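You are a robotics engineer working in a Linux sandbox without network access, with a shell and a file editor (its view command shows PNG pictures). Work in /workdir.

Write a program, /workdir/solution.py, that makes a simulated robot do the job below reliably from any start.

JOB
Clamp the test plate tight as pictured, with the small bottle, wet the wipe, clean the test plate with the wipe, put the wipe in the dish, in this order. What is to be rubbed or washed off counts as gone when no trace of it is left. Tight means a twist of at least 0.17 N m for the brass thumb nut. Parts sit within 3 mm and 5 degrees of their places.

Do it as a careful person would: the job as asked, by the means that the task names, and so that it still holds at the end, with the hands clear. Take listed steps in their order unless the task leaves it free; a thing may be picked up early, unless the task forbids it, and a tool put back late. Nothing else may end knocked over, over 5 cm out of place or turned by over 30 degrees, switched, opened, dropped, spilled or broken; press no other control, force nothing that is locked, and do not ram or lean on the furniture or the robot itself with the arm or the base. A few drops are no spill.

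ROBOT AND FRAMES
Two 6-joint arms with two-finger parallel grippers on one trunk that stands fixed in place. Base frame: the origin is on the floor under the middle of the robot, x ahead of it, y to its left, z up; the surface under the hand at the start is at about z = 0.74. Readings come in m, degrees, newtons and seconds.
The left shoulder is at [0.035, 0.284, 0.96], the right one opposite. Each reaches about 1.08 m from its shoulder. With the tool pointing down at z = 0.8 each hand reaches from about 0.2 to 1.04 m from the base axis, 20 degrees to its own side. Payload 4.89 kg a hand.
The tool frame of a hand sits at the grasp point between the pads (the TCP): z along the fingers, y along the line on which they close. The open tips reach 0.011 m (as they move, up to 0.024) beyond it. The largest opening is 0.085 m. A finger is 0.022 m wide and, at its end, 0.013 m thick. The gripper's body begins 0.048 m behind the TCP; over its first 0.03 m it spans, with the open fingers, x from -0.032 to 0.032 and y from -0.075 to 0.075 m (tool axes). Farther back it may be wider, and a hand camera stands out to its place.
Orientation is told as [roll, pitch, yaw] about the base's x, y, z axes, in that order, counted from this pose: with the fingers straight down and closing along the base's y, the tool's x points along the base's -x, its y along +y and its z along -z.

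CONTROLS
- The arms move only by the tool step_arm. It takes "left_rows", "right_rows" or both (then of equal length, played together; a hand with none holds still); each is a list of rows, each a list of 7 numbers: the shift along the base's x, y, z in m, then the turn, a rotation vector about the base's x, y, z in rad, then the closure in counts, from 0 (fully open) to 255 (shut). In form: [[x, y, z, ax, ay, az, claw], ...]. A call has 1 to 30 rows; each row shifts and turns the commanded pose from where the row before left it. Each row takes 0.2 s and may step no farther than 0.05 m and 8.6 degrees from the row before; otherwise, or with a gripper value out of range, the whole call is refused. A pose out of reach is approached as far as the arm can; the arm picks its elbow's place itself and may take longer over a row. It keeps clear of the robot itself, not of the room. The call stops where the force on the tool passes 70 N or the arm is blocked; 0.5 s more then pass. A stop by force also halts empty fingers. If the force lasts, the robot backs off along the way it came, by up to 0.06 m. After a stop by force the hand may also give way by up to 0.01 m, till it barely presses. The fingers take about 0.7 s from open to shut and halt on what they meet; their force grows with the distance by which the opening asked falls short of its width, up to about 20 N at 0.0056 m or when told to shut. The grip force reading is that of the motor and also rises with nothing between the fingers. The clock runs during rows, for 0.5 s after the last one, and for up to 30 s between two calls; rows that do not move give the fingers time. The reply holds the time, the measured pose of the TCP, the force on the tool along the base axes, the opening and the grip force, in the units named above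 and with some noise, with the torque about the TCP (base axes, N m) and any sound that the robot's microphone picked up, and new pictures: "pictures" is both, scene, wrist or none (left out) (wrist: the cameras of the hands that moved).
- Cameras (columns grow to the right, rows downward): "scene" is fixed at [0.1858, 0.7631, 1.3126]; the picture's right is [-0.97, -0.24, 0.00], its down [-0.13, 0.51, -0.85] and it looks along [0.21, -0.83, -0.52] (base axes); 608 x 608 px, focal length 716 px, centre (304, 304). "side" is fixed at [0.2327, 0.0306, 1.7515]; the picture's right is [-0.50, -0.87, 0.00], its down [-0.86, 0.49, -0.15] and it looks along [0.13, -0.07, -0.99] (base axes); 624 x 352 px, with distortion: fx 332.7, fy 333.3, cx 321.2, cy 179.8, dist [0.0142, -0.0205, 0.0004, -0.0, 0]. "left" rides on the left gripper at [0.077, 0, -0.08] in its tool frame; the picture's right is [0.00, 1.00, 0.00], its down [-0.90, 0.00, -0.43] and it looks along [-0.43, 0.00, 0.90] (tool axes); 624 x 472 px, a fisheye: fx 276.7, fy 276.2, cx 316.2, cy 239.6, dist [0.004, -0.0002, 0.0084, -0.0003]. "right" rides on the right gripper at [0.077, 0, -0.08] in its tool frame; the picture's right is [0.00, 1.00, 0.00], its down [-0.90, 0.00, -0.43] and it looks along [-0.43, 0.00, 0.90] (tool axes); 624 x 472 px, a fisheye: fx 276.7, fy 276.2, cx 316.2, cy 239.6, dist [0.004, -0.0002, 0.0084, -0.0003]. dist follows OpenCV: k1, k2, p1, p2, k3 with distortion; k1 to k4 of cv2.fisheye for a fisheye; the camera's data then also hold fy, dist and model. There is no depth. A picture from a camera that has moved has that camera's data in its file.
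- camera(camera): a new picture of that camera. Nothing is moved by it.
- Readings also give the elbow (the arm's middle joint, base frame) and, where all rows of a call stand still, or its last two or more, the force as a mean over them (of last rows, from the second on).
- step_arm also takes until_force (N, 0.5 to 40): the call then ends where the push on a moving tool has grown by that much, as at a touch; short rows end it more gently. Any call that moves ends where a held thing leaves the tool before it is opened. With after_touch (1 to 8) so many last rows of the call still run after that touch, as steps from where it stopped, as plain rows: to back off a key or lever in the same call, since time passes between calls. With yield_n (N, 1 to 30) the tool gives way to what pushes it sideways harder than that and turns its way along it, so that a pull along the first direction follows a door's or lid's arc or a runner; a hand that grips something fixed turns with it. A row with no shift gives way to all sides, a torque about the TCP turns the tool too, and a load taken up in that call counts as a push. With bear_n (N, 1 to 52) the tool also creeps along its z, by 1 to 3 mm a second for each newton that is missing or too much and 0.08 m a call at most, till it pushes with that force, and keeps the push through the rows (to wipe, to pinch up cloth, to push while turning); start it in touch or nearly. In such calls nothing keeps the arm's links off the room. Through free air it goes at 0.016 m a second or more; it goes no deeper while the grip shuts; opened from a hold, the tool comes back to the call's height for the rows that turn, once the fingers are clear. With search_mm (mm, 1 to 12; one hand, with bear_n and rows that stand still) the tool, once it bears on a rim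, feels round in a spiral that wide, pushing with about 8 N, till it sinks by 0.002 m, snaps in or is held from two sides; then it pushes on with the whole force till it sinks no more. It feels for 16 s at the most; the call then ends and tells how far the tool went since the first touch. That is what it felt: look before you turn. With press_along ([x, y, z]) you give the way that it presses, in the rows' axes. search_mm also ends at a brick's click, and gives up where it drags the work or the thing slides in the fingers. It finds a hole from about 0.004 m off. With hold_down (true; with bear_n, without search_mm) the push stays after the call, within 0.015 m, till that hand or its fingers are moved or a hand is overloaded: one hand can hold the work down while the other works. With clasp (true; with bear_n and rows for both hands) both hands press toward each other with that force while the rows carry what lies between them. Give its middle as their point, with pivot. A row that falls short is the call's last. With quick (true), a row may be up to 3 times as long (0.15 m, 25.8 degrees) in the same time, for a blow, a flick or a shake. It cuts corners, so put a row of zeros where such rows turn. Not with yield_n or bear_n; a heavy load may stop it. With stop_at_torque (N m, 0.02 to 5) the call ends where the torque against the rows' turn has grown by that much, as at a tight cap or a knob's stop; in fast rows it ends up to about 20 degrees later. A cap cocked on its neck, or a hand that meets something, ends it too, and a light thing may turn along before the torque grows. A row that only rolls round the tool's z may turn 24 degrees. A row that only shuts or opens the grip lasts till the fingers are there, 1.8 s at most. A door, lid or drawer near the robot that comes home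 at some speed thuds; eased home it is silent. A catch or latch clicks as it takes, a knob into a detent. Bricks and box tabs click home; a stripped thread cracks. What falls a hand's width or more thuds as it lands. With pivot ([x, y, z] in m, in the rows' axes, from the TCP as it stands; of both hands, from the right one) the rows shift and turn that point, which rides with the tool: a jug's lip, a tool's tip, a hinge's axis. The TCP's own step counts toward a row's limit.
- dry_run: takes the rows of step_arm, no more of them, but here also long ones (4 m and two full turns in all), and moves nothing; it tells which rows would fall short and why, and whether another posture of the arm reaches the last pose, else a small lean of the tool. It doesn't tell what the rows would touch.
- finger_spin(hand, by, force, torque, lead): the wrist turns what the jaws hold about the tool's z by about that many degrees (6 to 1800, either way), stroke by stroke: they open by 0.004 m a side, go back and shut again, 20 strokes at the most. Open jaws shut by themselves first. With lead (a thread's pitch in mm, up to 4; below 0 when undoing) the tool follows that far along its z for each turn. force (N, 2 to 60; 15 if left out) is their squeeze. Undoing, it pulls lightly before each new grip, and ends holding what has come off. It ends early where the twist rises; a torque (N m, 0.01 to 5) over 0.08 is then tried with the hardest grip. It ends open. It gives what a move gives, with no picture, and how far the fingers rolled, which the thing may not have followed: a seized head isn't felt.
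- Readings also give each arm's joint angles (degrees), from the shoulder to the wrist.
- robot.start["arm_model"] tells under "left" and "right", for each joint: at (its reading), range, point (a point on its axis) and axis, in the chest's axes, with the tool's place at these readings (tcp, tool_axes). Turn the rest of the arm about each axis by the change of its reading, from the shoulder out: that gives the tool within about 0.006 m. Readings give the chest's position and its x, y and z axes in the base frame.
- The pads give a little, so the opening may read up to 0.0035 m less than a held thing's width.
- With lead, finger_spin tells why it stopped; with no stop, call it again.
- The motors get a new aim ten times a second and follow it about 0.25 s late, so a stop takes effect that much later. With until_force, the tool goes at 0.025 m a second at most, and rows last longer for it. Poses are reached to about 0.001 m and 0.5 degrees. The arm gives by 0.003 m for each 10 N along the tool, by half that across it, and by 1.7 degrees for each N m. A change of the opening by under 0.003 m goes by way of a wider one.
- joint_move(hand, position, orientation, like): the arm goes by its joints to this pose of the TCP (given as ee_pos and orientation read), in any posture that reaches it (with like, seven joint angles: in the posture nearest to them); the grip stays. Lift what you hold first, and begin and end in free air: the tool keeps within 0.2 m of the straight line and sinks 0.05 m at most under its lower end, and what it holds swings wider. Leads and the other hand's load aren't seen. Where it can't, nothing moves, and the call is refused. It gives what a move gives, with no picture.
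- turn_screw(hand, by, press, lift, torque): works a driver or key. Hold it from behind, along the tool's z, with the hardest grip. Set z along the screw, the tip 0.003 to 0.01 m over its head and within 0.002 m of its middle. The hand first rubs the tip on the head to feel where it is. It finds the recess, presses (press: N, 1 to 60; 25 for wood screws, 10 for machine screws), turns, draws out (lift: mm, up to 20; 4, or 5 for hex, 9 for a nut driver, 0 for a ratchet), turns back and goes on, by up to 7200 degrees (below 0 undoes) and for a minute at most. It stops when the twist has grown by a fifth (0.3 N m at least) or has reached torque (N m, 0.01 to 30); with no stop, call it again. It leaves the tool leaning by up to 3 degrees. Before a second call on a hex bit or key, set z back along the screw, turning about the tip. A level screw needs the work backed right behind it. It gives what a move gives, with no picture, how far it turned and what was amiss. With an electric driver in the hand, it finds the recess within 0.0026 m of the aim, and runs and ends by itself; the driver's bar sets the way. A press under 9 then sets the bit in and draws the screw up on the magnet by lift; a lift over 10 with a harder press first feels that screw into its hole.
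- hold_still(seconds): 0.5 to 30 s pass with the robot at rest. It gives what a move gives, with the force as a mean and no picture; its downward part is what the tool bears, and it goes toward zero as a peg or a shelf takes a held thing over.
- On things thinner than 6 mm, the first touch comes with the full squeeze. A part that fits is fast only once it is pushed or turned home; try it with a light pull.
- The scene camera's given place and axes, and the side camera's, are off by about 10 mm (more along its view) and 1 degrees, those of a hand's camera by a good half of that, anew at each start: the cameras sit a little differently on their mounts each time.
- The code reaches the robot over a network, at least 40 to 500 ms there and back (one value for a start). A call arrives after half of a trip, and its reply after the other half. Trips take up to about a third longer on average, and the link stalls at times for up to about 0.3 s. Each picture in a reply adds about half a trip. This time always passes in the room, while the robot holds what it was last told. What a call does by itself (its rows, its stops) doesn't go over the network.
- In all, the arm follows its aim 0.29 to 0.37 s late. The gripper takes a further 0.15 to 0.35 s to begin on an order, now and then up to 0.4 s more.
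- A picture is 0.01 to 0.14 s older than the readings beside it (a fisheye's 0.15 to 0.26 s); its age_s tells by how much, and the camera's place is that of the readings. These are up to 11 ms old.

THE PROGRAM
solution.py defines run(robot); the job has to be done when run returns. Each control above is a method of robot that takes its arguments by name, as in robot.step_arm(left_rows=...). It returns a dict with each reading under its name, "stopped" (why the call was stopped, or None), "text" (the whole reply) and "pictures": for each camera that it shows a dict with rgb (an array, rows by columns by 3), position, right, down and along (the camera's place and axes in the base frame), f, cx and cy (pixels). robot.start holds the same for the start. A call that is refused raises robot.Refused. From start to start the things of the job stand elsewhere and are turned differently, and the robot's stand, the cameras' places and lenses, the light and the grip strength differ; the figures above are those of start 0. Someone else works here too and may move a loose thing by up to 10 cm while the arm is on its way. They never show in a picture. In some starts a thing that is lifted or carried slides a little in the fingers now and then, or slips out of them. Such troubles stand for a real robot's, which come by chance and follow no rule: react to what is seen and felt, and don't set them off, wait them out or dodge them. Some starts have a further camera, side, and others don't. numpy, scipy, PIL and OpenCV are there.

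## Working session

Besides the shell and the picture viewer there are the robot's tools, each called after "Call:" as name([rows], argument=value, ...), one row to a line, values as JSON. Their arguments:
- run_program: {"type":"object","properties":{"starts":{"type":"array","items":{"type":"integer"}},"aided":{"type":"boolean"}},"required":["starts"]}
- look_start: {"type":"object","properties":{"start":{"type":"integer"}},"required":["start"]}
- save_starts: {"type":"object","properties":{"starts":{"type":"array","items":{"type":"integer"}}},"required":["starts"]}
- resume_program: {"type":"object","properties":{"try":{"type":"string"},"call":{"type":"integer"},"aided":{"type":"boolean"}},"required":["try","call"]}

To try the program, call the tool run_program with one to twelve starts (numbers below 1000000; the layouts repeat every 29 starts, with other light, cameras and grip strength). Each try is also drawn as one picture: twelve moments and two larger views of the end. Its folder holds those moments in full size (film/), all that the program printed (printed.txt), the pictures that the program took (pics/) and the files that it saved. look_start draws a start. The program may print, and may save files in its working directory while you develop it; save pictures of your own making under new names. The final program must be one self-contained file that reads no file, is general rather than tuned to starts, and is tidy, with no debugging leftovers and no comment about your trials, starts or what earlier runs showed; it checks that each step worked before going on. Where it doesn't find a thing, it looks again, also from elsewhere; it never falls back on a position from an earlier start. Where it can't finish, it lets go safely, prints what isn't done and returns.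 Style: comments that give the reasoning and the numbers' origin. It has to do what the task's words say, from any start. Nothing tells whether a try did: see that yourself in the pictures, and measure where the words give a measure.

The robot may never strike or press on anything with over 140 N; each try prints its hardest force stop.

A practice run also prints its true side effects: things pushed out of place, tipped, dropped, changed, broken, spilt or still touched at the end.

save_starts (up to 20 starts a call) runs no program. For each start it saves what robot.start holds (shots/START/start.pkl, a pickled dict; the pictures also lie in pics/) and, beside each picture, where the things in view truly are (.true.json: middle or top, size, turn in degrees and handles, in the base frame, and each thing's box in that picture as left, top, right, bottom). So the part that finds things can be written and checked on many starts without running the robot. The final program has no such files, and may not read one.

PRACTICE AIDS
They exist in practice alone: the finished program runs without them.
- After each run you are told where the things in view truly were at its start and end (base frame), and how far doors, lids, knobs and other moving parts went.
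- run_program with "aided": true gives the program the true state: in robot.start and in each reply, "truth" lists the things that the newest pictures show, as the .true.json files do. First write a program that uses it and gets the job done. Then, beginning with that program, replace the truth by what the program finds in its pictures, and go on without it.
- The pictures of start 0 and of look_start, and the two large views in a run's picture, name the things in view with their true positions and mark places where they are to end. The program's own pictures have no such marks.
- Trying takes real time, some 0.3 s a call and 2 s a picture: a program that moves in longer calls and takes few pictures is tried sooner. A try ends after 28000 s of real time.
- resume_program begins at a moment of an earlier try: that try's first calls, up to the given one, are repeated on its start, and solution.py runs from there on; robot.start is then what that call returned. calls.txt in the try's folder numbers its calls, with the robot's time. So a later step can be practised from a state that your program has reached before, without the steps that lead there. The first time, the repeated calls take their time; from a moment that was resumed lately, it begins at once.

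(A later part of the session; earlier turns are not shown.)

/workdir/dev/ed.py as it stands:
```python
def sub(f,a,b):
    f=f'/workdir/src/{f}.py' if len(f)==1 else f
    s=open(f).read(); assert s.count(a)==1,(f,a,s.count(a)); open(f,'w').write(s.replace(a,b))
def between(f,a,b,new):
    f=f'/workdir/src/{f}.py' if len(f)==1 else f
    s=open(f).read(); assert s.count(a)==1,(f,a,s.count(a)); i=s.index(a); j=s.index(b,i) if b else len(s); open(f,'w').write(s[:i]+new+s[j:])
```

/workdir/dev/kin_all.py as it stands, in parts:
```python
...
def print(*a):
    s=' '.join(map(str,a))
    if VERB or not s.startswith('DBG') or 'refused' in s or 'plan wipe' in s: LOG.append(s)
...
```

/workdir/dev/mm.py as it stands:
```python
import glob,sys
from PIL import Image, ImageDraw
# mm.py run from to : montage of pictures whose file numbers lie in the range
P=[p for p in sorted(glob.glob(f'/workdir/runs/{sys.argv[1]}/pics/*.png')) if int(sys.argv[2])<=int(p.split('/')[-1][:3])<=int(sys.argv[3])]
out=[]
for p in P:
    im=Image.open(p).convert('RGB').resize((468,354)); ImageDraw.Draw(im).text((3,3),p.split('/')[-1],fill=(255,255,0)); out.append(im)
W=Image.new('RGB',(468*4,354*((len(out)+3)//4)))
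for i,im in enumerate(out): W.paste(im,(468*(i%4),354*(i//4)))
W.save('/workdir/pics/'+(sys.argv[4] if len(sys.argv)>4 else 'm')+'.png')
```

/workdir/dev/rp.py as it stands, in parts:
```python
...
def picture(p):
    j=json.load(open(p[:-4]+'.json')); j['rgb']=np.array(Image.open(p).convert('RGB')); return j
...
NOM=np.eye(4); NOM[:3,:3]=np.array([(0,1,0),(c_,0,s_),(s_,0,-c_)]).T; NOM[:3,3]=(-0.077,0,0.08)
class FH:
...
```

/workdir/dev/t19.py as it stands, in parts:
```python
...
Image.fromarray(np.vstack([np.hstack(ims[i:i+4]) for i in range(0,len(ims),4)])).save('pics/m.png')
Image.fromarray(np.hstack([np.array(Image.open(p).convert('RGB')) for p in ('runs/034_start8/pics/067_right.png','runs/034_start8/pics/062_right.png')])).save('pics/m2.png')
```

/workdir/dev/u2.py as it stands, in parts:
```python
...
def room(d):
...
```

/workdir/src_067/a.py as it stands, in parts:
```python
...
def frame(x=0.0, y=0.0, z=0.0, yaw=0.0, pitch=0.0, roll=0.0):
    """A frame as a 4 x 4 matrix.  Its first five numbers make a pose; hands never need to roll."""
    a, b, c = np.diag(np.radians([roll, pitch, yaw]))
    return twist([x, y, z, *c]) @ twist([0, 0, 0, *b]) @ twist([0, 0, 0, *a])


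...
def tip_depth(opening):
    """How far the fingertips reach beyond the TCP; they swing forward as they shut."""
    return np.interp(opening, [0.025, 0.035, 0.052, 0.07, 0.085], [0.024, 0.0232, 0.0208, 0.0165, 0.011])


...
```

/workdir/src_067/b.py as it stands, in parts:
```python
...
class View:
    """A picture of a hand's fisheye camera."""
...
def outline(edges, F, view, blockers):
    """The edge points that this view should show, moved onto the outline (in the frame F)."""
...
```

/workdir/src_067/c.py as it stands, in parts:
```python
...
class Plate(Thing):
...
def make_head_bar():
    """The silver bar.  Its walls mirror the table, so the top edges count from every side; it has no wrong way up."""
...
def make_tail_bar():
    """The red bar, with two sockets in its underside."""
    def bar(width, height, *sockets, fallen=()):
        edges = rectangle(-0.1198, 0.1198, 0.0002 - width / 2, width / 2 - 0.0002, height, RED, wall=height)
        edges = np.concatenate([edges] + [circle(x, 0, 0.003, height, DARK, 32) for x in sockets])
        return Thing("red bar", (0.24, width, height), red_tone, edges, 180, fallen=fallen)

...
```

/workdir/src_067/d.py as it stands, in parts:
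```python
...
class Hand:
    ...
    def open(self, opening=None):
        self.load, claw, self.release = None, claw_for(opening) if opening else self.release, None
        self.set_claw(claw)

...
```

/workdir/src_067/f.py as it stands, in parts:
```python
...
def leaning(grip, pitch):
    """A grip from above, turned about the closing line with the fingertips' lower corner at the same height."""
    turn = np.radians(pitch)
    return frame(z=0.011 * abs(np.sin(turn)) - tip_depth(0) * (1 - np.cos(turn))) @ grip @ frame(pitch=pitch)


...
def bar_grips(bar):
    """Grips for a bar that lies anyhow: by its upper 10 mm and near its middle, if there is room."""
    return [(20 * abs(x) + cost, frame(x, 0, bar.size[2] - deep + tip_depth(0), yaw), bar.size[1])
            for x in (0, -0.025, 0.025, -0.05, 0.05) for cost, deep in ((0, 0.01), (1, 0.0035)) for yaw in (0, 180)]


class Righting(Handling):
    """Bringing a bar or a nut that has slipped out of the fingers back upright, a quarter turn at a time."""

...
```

View /workdir/pics/m1.png

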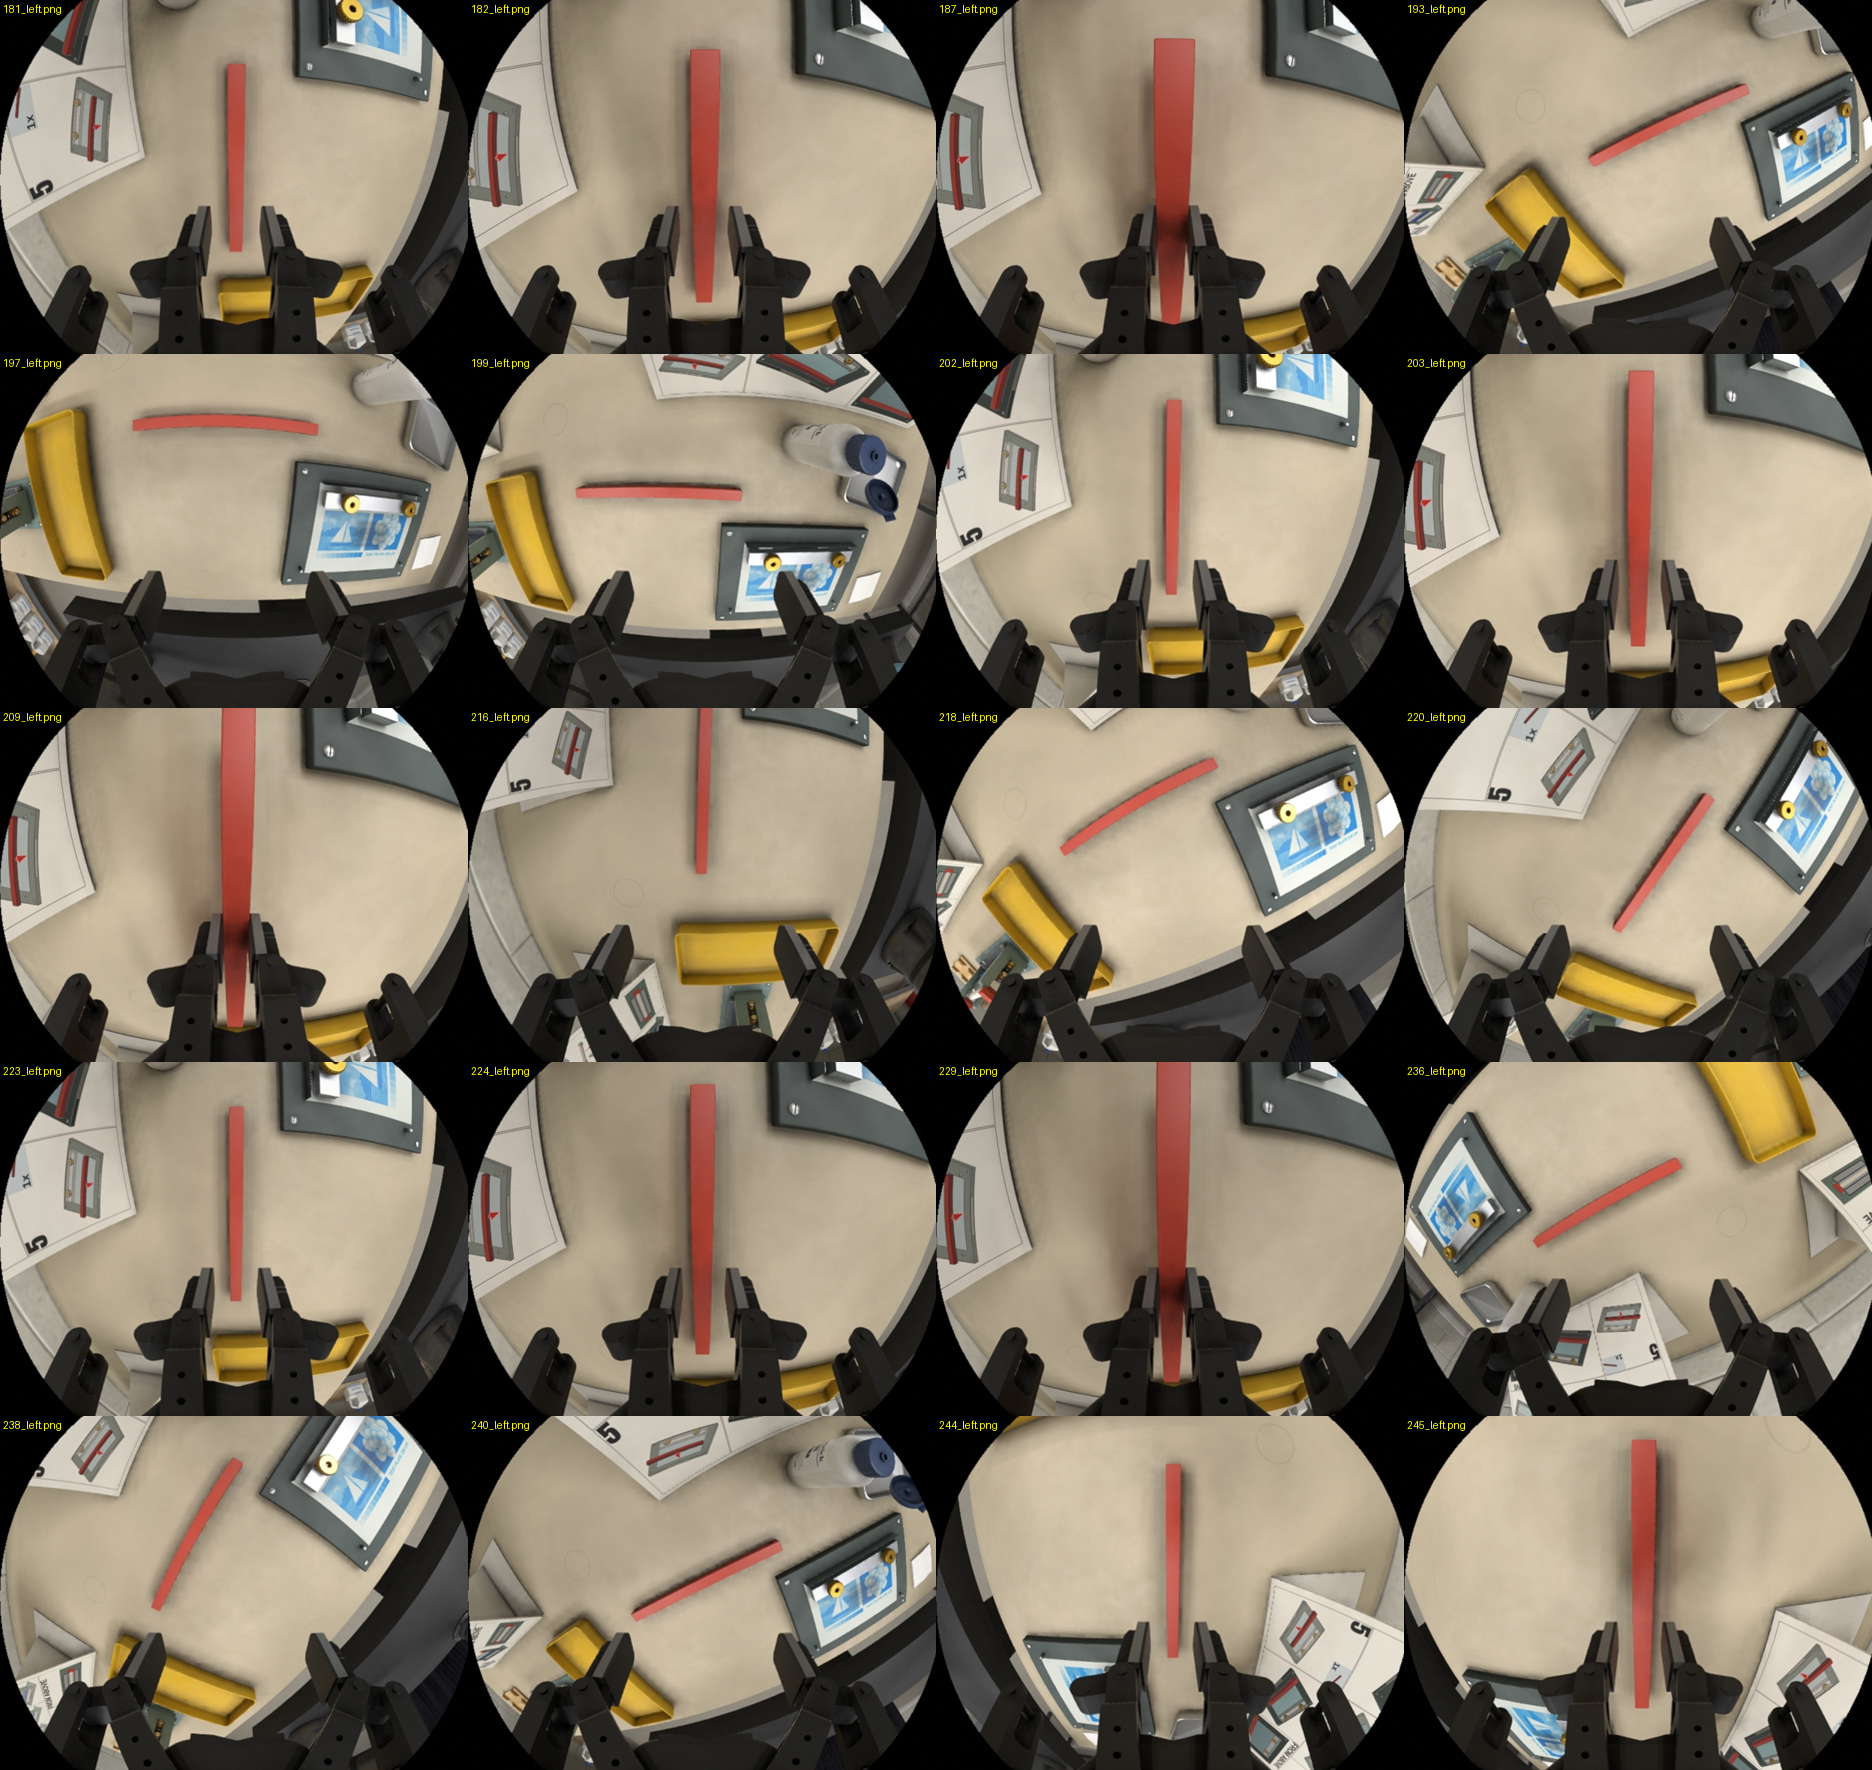

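View /workdir/pics/m2.png

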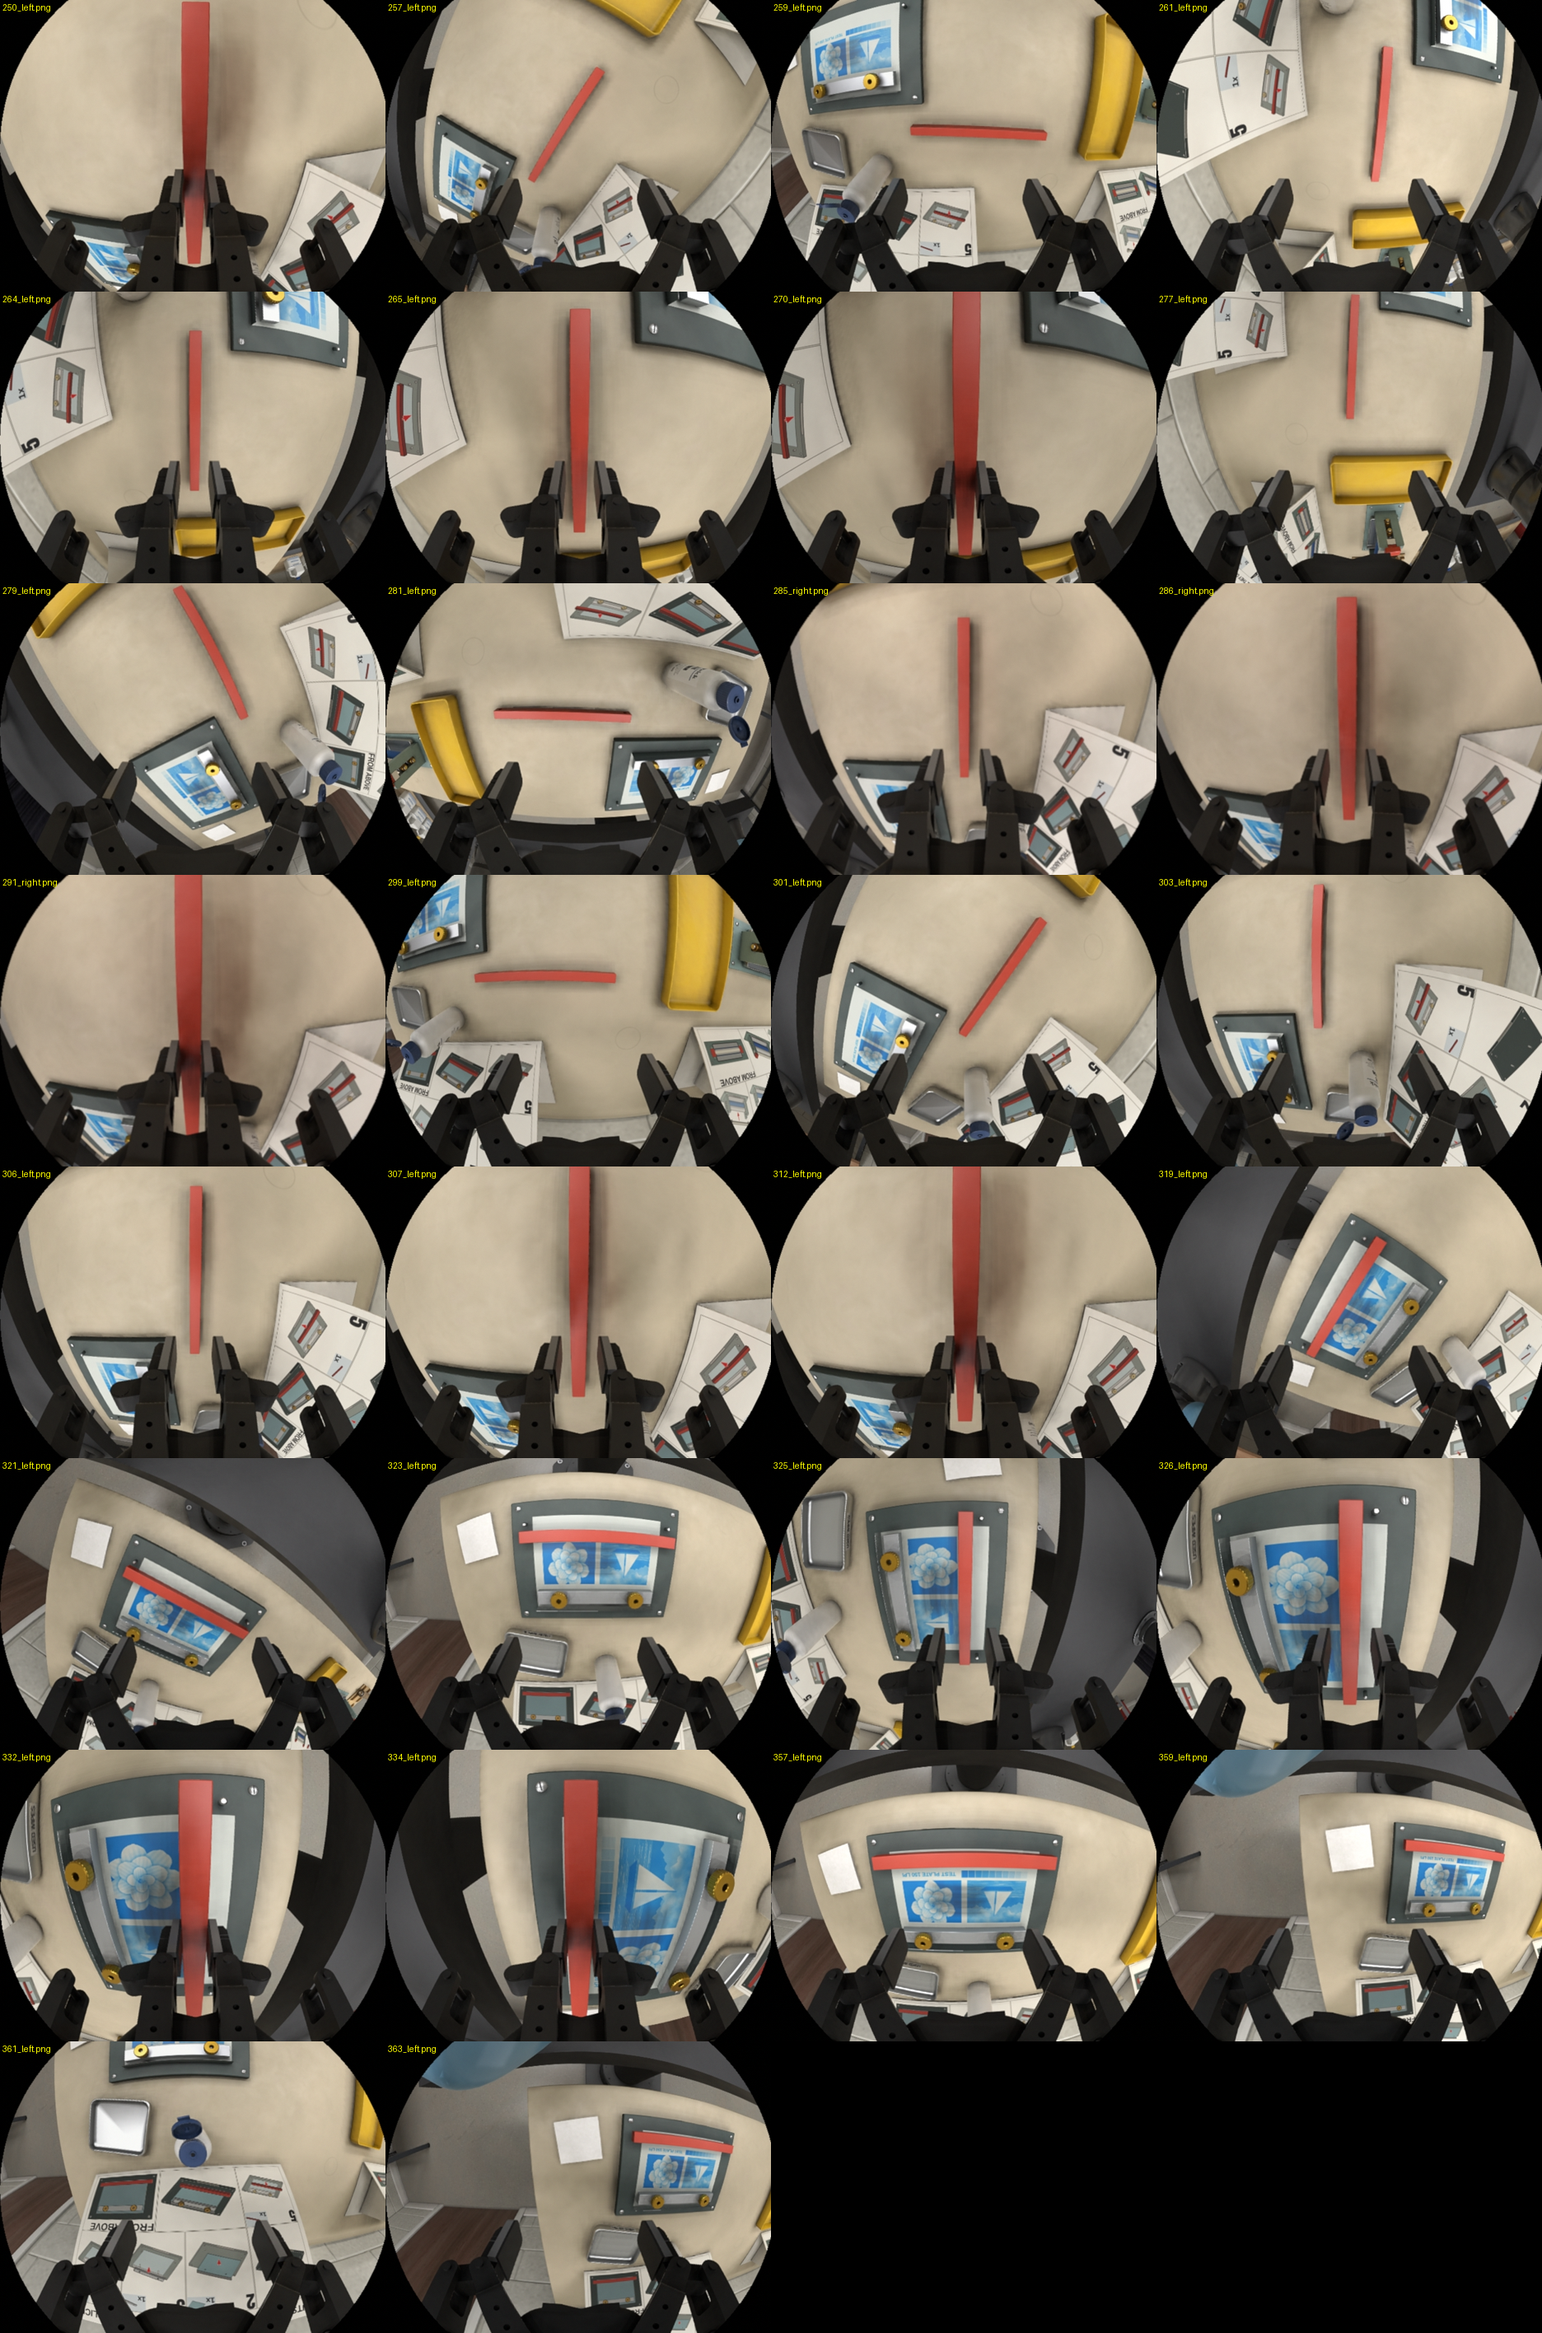

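```bash
cd /workdir && cat > dev/r13.py <<'E'
exec(open('/workdir/dev/rp.py').read())
# which grips let the camera see an end of a held bar
p='/workdir/runs/067_start524/pics/209_left.png'
pic=picture(p); h=FH('left')
G=np.eye(4); G[:3,:3]=np.array([pic['right'],pic['down'],pic['along']]).T; G[:3,3]=pic['position']; Hf=G@inv(NOM)
for t,z,op in ((make_tail_bar(),0.028,0.018),(make_head_bar(),0.0295,0.022)):
  for name,m in t.models.items():
    for zz in ([z] if name=='upright' else [m.size[2]-d+0.024 for d in (0.01,0.0035)]):
      row=[]
      for x in (-0.05,-0.035,-0.025,-0.02,-0.015,-0.01,0,0.015,0.02,0.025,0.035,0.05):
        for pitch in (0,):
            v=View(pic,h,Hf,m.size[1]); F=Hf@inv(leaning(frame(x,0,zz),pitch))
            pt,n,_=outline(m.edges,F,v,[])
            ends=(abs(n[:,0])>.99)&(abs(pt[:,0])>m.size[0]/2-.002)
            row.append('%d:%d/%.0f'%(x*1e3,ends.sum(),(n[:,0]**2).sum()))
      print(t.name,name,round(zz,4),' '.join(row))
t=make_tail_bar()
for pitch in (-35,-25,-15,15,25,35):
    v=View(pic,h,Hf,0.018); F=Hf@inv(leaning(frame(-0.02,0,0.028),pitch)); pt,n,_=outline(t.edges,F,v,[]); print(pitch,(n[:,0]**2).sum())
E
python3 dev/r13.py; grep -h "DBG hold red" runs/*/dbg.txt 2>/dev/null | sed 's/.*DBG hold red bar//' | awk '{print $1,$4,$5,$6,$7}' | tr -d '[]' | awk '{printf "%d\n", $2/5}' | sort -n | uniq -c
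```

```text
red bar upright 0.028 -50:10/10 -35:10/10 -25:10/10 -20:10/10 -15:10/10 -10:10/10 0:0/0 15:10/10 20:10/10 25:10/10 35:10/10 50:10/10
red bar on its side 0.032 -50:10/10 -35:10/10 -25:10/10 -20:10/10 -15:10/10 -10:10/10 0:0/0 15:10/10 20:10/10 25:10/10 35:10/10 50:10/10
red bar on its side 0.0385 -50:10/10 -35:10/10 -25:10/10 -20:10/10 -15:10/10 -10:10/10 0:12/12 15:10/10 20:10/10 25:10/10 35:10/10 50:10/10
red bar on its back 0.029 -50:10/26 -35:10/26 -25:10/26 -20:10/26 -15:10/26 -10:10/26 0:0/24 15:10/26 20:10/26 25:10/26 35:10/26 50:10/26
red bar on its back 0.0355 -50:10/26 -35:10/26 -25:10/26 -20:10/26 -15:10/34 -10:10/42 0:12/44 15:10/26 20:10/26 25:10/26 35:10/26 50:10/26
silver bar upright 0.0295 -50:10/30 -35:10/30 -25:10/30 -20:20/40 -15:20/40 -10:20/40 0:20/40 15:20/40 20:20/40 25:10/30 35:10/30 50:10/30
silver bar on its side 0.036 -50:10/10 -35:10/10 -25:10/10 -20:10/10 -15:20/20 -10:20/20 0:20/20 15:20/20 20:20/20 25:10/10 35:10/10 50:10/10
silver bar on its side 0.0425 -50:10/10 -35:10/10 -25:20/20 -20:20/20 -15:20/20 -10:20/20 0:20/20 15:20/20 20:20/20 25:10/10 35:10/10 50:10/10
-35 10.0
-25 20.0
-15 20.0
15 10.0
25 10.0
35 10.0
      1 -4
     12 0
    109 3
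    175 4
      1 5
      3 10
```

```bash
cd /workdir && python3 - <<'E'
import sys; sys.path.insert(0,'dev')
from ed import *
sub('f','''    """Grips for a bar that lies anyhow: by its upper 10 mm and near its middle, if there is room."""
    return [(20 * abs(x) + cost, frame(x, 0, bar.size[2] - deep + tip_depth(0), yaw), bar.size[1])
            for x in (0, -0.025, 0.025, -0.05, 0.05) for cost, deep in ((0, 0.01), (1, 0.0035)) for yaw in (0, 180)]
''','''    """Grips for a bar that lies anyhow: by its upper 10 mm and near its middle, if there is room.

    Held right at its middle, the red bar would show the camera neither of its ends.
    """
    return [(20 * abs(x + 0.02) + cost, frame(yaw=yaw) @ frame(x, 0, bar.size[2] - deep + tip_depth(0)), bar.size[1])
            for x in (-0.02, 0.02, -0.05, 0.05) for cost, deep in ((0, 0.01), (1, 0.0035)) for yaw in (0, 180)]
''')
E
for s in 525 526 527 531 532; do echo $s; ls runs/067_start$s/pics/*.png | xargs -n1 basename | sed 's/_left.png/l/;s/_right.png/r/' | tail -n +23 | tr '\n' ' '; echo; done;  for s in 515 522; do echo $s; ls runs/066_start$s/pics/*.png | xargs -n1 basename | sed 's/_left.png/l/;s/_right.png/r/' | tail -n +23 | tr '\n' ' '; echo; done; python3 dev/mm.py 067_start533 571 576 m1
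```

```text
525
049l 050l 057l 058l 068l 071l 073l 079l 080l 088l 108l 112l 113l 116l 118l 123l 126l 133l 137l 141l 145l 148l 149l 155l 156l 161l 165l 169l 173l 174l 179l 181l 196l 199l 201l 204l 272r 290r 301r 304l 307l 309l 310l 311l 334l 344l 346l 356l 358l 360l 361l 374l 382l 383l 
526
049l 050l 056l 058l 073l 075l 077l 082l 084l 087l 090l 091l 097l 099l 115l 119l 121l 140l 143l 144l 149l 152l 158l 162l 166l 170l 171l 176l 179l 188l 192l 196l 200l 201l 206l 207l 218l 225l 245l 247l 249l 251l 254r 267r 276r 280l 283l 285l 286l 287l 310l 320l 322l 331l 333l 335l 336l 349l 357l 358l 
527
073l 098l 100l 102l 107l 108l 124l 126l 127l 131l 132l 137l 140l 157l 159l 160l 166l 168l 180l 184l 188l 194l 196l 212l 214l 215l 220l 221l 229l 233l 237l 241l 242l 247l 248l 264l 266l 268l 270l 272l 287l 296l 298l 301l 303l 304l 305l 328l 338l 340l 349l 352l 354l 355l 367l 375l 376l 
531
049l 050l 057l 058l 069l 072l 074l 080l 081l 089l 097l 113l 117l 118l 123l 126l 134l 138l 142l 146l 147l 152l 155l 163l 167l 171l 175l 176l 181l 182l 203l 205l 207l 209l 213r 225r 235r 237r 240l 243l 245l 246l 247l 271l 280l 282l 292l 294l 296l 297l 310l 318l 319l 
532
049l 050l 057l 058l 069l 072l 074l 080l 081l 087l 089l 091l 096l 097l 103l 111l 113l 116l 119l 120l 125l 126l 141l 143l 144l 150l 152l 159l 163l 167l 170l 174l 176l 181l 183l 190l 194l 198l 201l 205l 206l 211l 212l 226l 228l 231r 233r 236r 248r 260r 263l 266l 268l 269l 270l 293l 303l 305l 314l 316l 318l 319l 332l 340l 341l 
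515
047l 048l 055l 056l 065l 068l 070l 076l 077l 095l 099l 100l 106l 108l 116l 120l 124l 128l 129l 134l 136l 143l 147l 151l 155l 156l 161l 162l 167l 170l 172l 175l 176l 182l 184l 188l 203l 205l 207l 209l 211l 222l 232l 234l 237l 240l 241l 242l 269l 281l 283l 295l 297l 299l 300l 319l 327l 328l 
522
074l 098l 121l 124r 126r 131r 137r 140r 142r 154r 155r 160r 163r 172r 174r 175r 181r 182r 196r 199r 200r 205r 208r 212r 217r 221r 225r 230r 231r 236r 238r 246r 250r 254r 258r 259r 264r 265r 278r 280r 283r 285r 287r 298r 309r 311r 327l 329l 346l 352l 354l 355l 356l 383l 392l 394l 404l 406l 408l 409l 427l 436l 437l 439l 441l 456l 
```

View /workdir/runs/067_start533/pics/573_left.png

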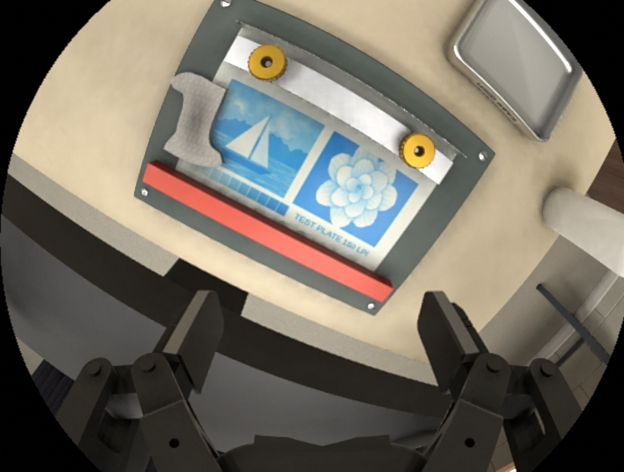

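```bash
cd /workdir && cat > dev/pick.py <<'E'
import sys,glob
from PIL import Image, ImageDraw
out=[]
for a in sys.argv[1:]:
    run,nums=a.split(':')
    for n in nums.split(','):
        p=glob.glob(f'/workdir/runs/*_start{run}/pics/{int(n):03d}_*.png')[-1]
        im=Image.open(p).convert('RGB').resize((374,283)); ImageDraw.Draw(im).text((3,3),run+' '+p.split('/')[-1],fill=(255,255,0)); out.append(im)
W=Image.new('RGB',(374*5,283*((len(out)+4)//5)))
for i,im in enumerate(out): W.paste(im,(374*(i%5),283*(i//5)))
W.save('/workdir/pics/m.png')
E
python3 dev/pick.py 525:108,112,113,116,118,145,148,149,155,156 526:75,77,82,84,87 527:124,126,127,131,132 531:203,205,207,209,213 532:80,81,87,89,91
```

```text
(no output)
```

View /workdir/pics/m.png

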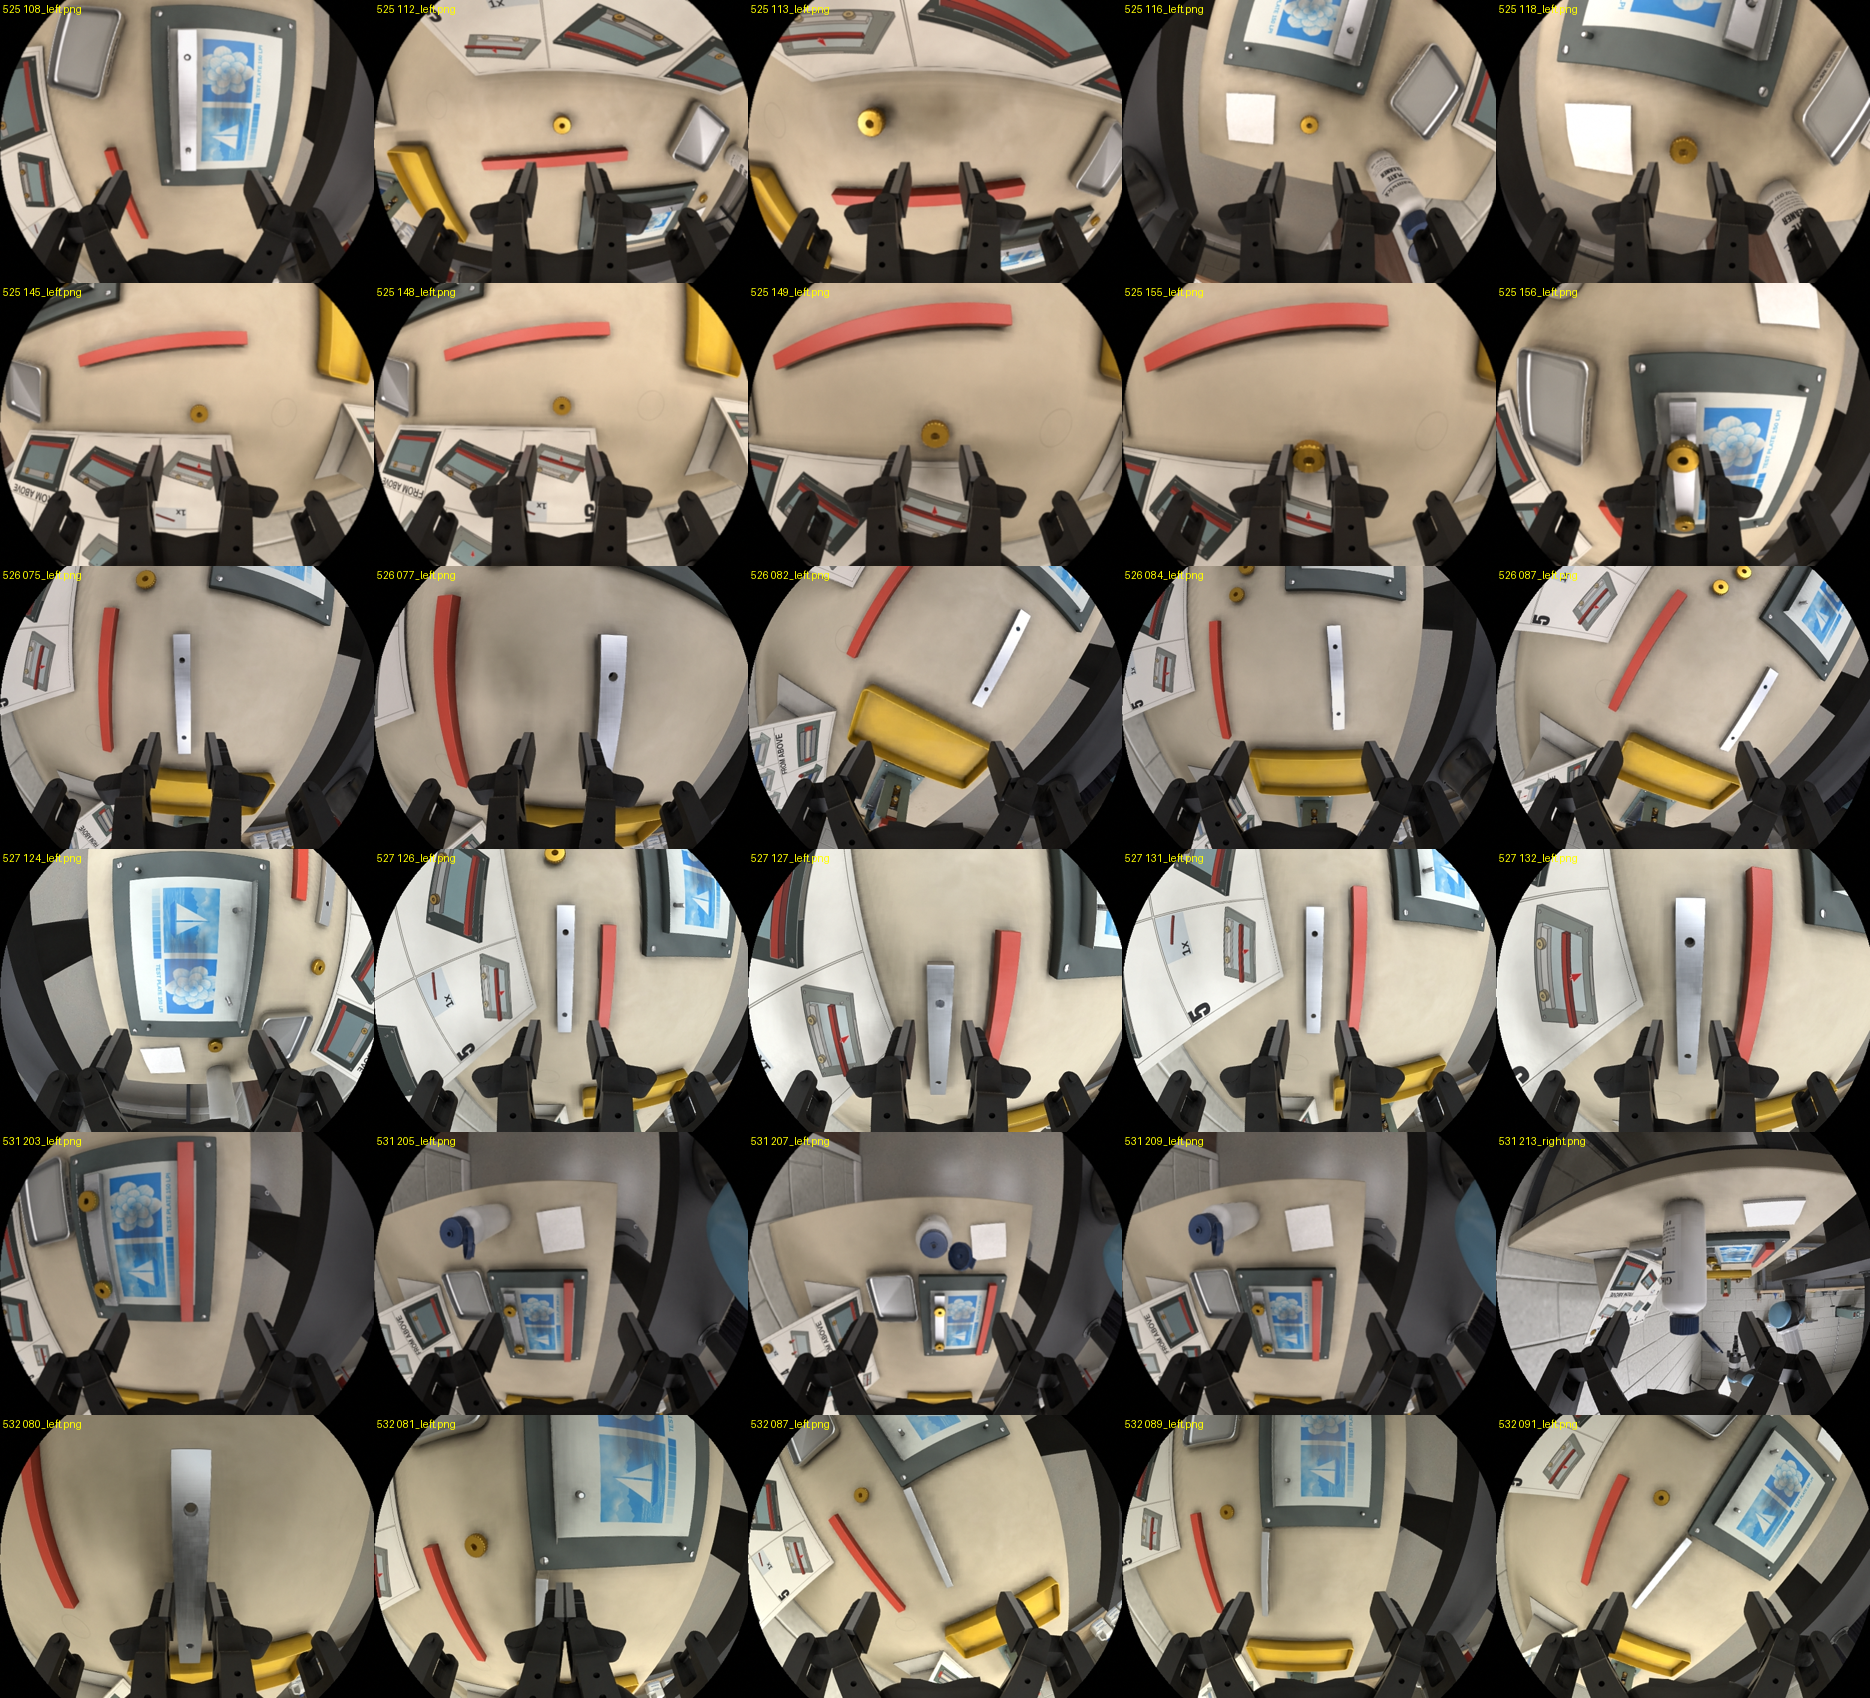

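```bash
cd /workdir && python3 dev/pick.py 531:225,235,237,240,243 515:161,162,167,170,172 522:200,205,208,212,217 && sed -n 12,60p dev/rp.py; sed -n 183,212p runs/067_start531/calls.txt | tr '\n' ';'
```

```text
    r.base,r.plate,r.nuts=make_base(),make_plate(),[make_nut(),make_nut()]
    r.head_bar,r.tail_bar=make_head_bar(),make_tail_bar(); r.bottle,r.wipe,r.dish=make_bottle(),make_wipe(),make_dish()
    r.things=[r.bottle,r.tail_bar,r.plate,r.dish,r.wipe,r.head_bar,*r.nuts]; return r
def getview(r,p,opening=0.085):
    hand=r.hands['left' in p.split('/')[-1]]; v=View(picture(p),hand,None,opening); v.hand_frame=v.given@inv(NOM); v.name=p.split('/')[-1][:-4]
    if r.base.frame is not None: v.balance(r.base.frame)
    return v
def pics(d): return [p for p in sorted(glob.glob(d+'/pics/*.png')) if '/000_' not in p]
def load_run(d):
    """room with both cameras calibrated on the run's survey pictures; index of first picture after the surveys"""
    r=make_room(); P=pics(d); cache=d+'/cal.pkl'
    if os.path.exists(cache):
        c=pickle.load(open(cache,'rb'))
        for h,x in zip(r.hands,c['h']): vars(h).update(x)
        r.base.frame=r.hands[1].base; return r,P,c['n']
    views=[getview(r,p) for p in P[:2]]
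    for v in views: v.table_colour=np.percentile(v.rgb.mean(2)[v.free_pixels()>0],85)
    for score,F in likely_places(r.base,views,(frame(z=TABLE),(0.15,0.95),(-0.45,0.45)),[],0.008):
        F,q=best_fit(fit(r.base.edges,F,[v],[0.03,0.03,0.02,0,0,0.1],0.02) for v in views)
        if score>.3 and q>.6: r.base.frame=frame(*F[:2,3],TABLE,wrap(yaw_of(F),180)); break
    for v in views: v.balance(r.base.frame)
    n=2
    for h in r.hands:
        own=[]
        while h.side in P[n].split('/')[-1] and len(own)<8:
            v=getview(r,P[n]); z=v.hand_frame[2,3]-TABLE
            if (len(own)>=3 and z<0.2 and abs(z-0.1)>0.003) or (own and own[-1].hand_frame[2,3]-TABLE<.2 and z>.11): break
            own.append(v); n+=1
        r.hand=h; r.calibrate([v for v in own if v.hand_frame[2,3]>TABLE+.2],0.025); r.calibrate(own,0.002); h.bias=np.zeros(2); 
    pickle.dump(dict(n=n,h=[vars(h) for h in r.hands]),open(cache,'wb'))
    return r,P,n
183 675.1 s step_arm;184 676.3 s step_arm;185 677.8 s step_arm;186 679.0 s step_arm;187 680.3 s step_arm;188 681.7 s step_arm;189 683.0 s step_arm;190 689.9 s step_arm;191 692.9 s step_arm;192 698.2 s step_arm;193 699.5 s step_arm;194 704.9 s step_arm;195 712.0 s step_arm;196 713.7 s step_arm;197 714.9 s step_arm;198 717.0 s step_arm;199 717.4 s dry_run;200 720.7 s step_arm;201 721.4 s dry_run;202 723.2 s step_arm;203 727.0 s step_arm;204 727.0 s dry_run;205 732.1 s step_arm;206 732.4 s dry_run;207 732.7 s dry_run;208 735.0 s step_arm;209 735.3 s dry_run;210 737.0 s step_arm;211 739.9 s step_arm;212 741.4 s step_arm;
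```

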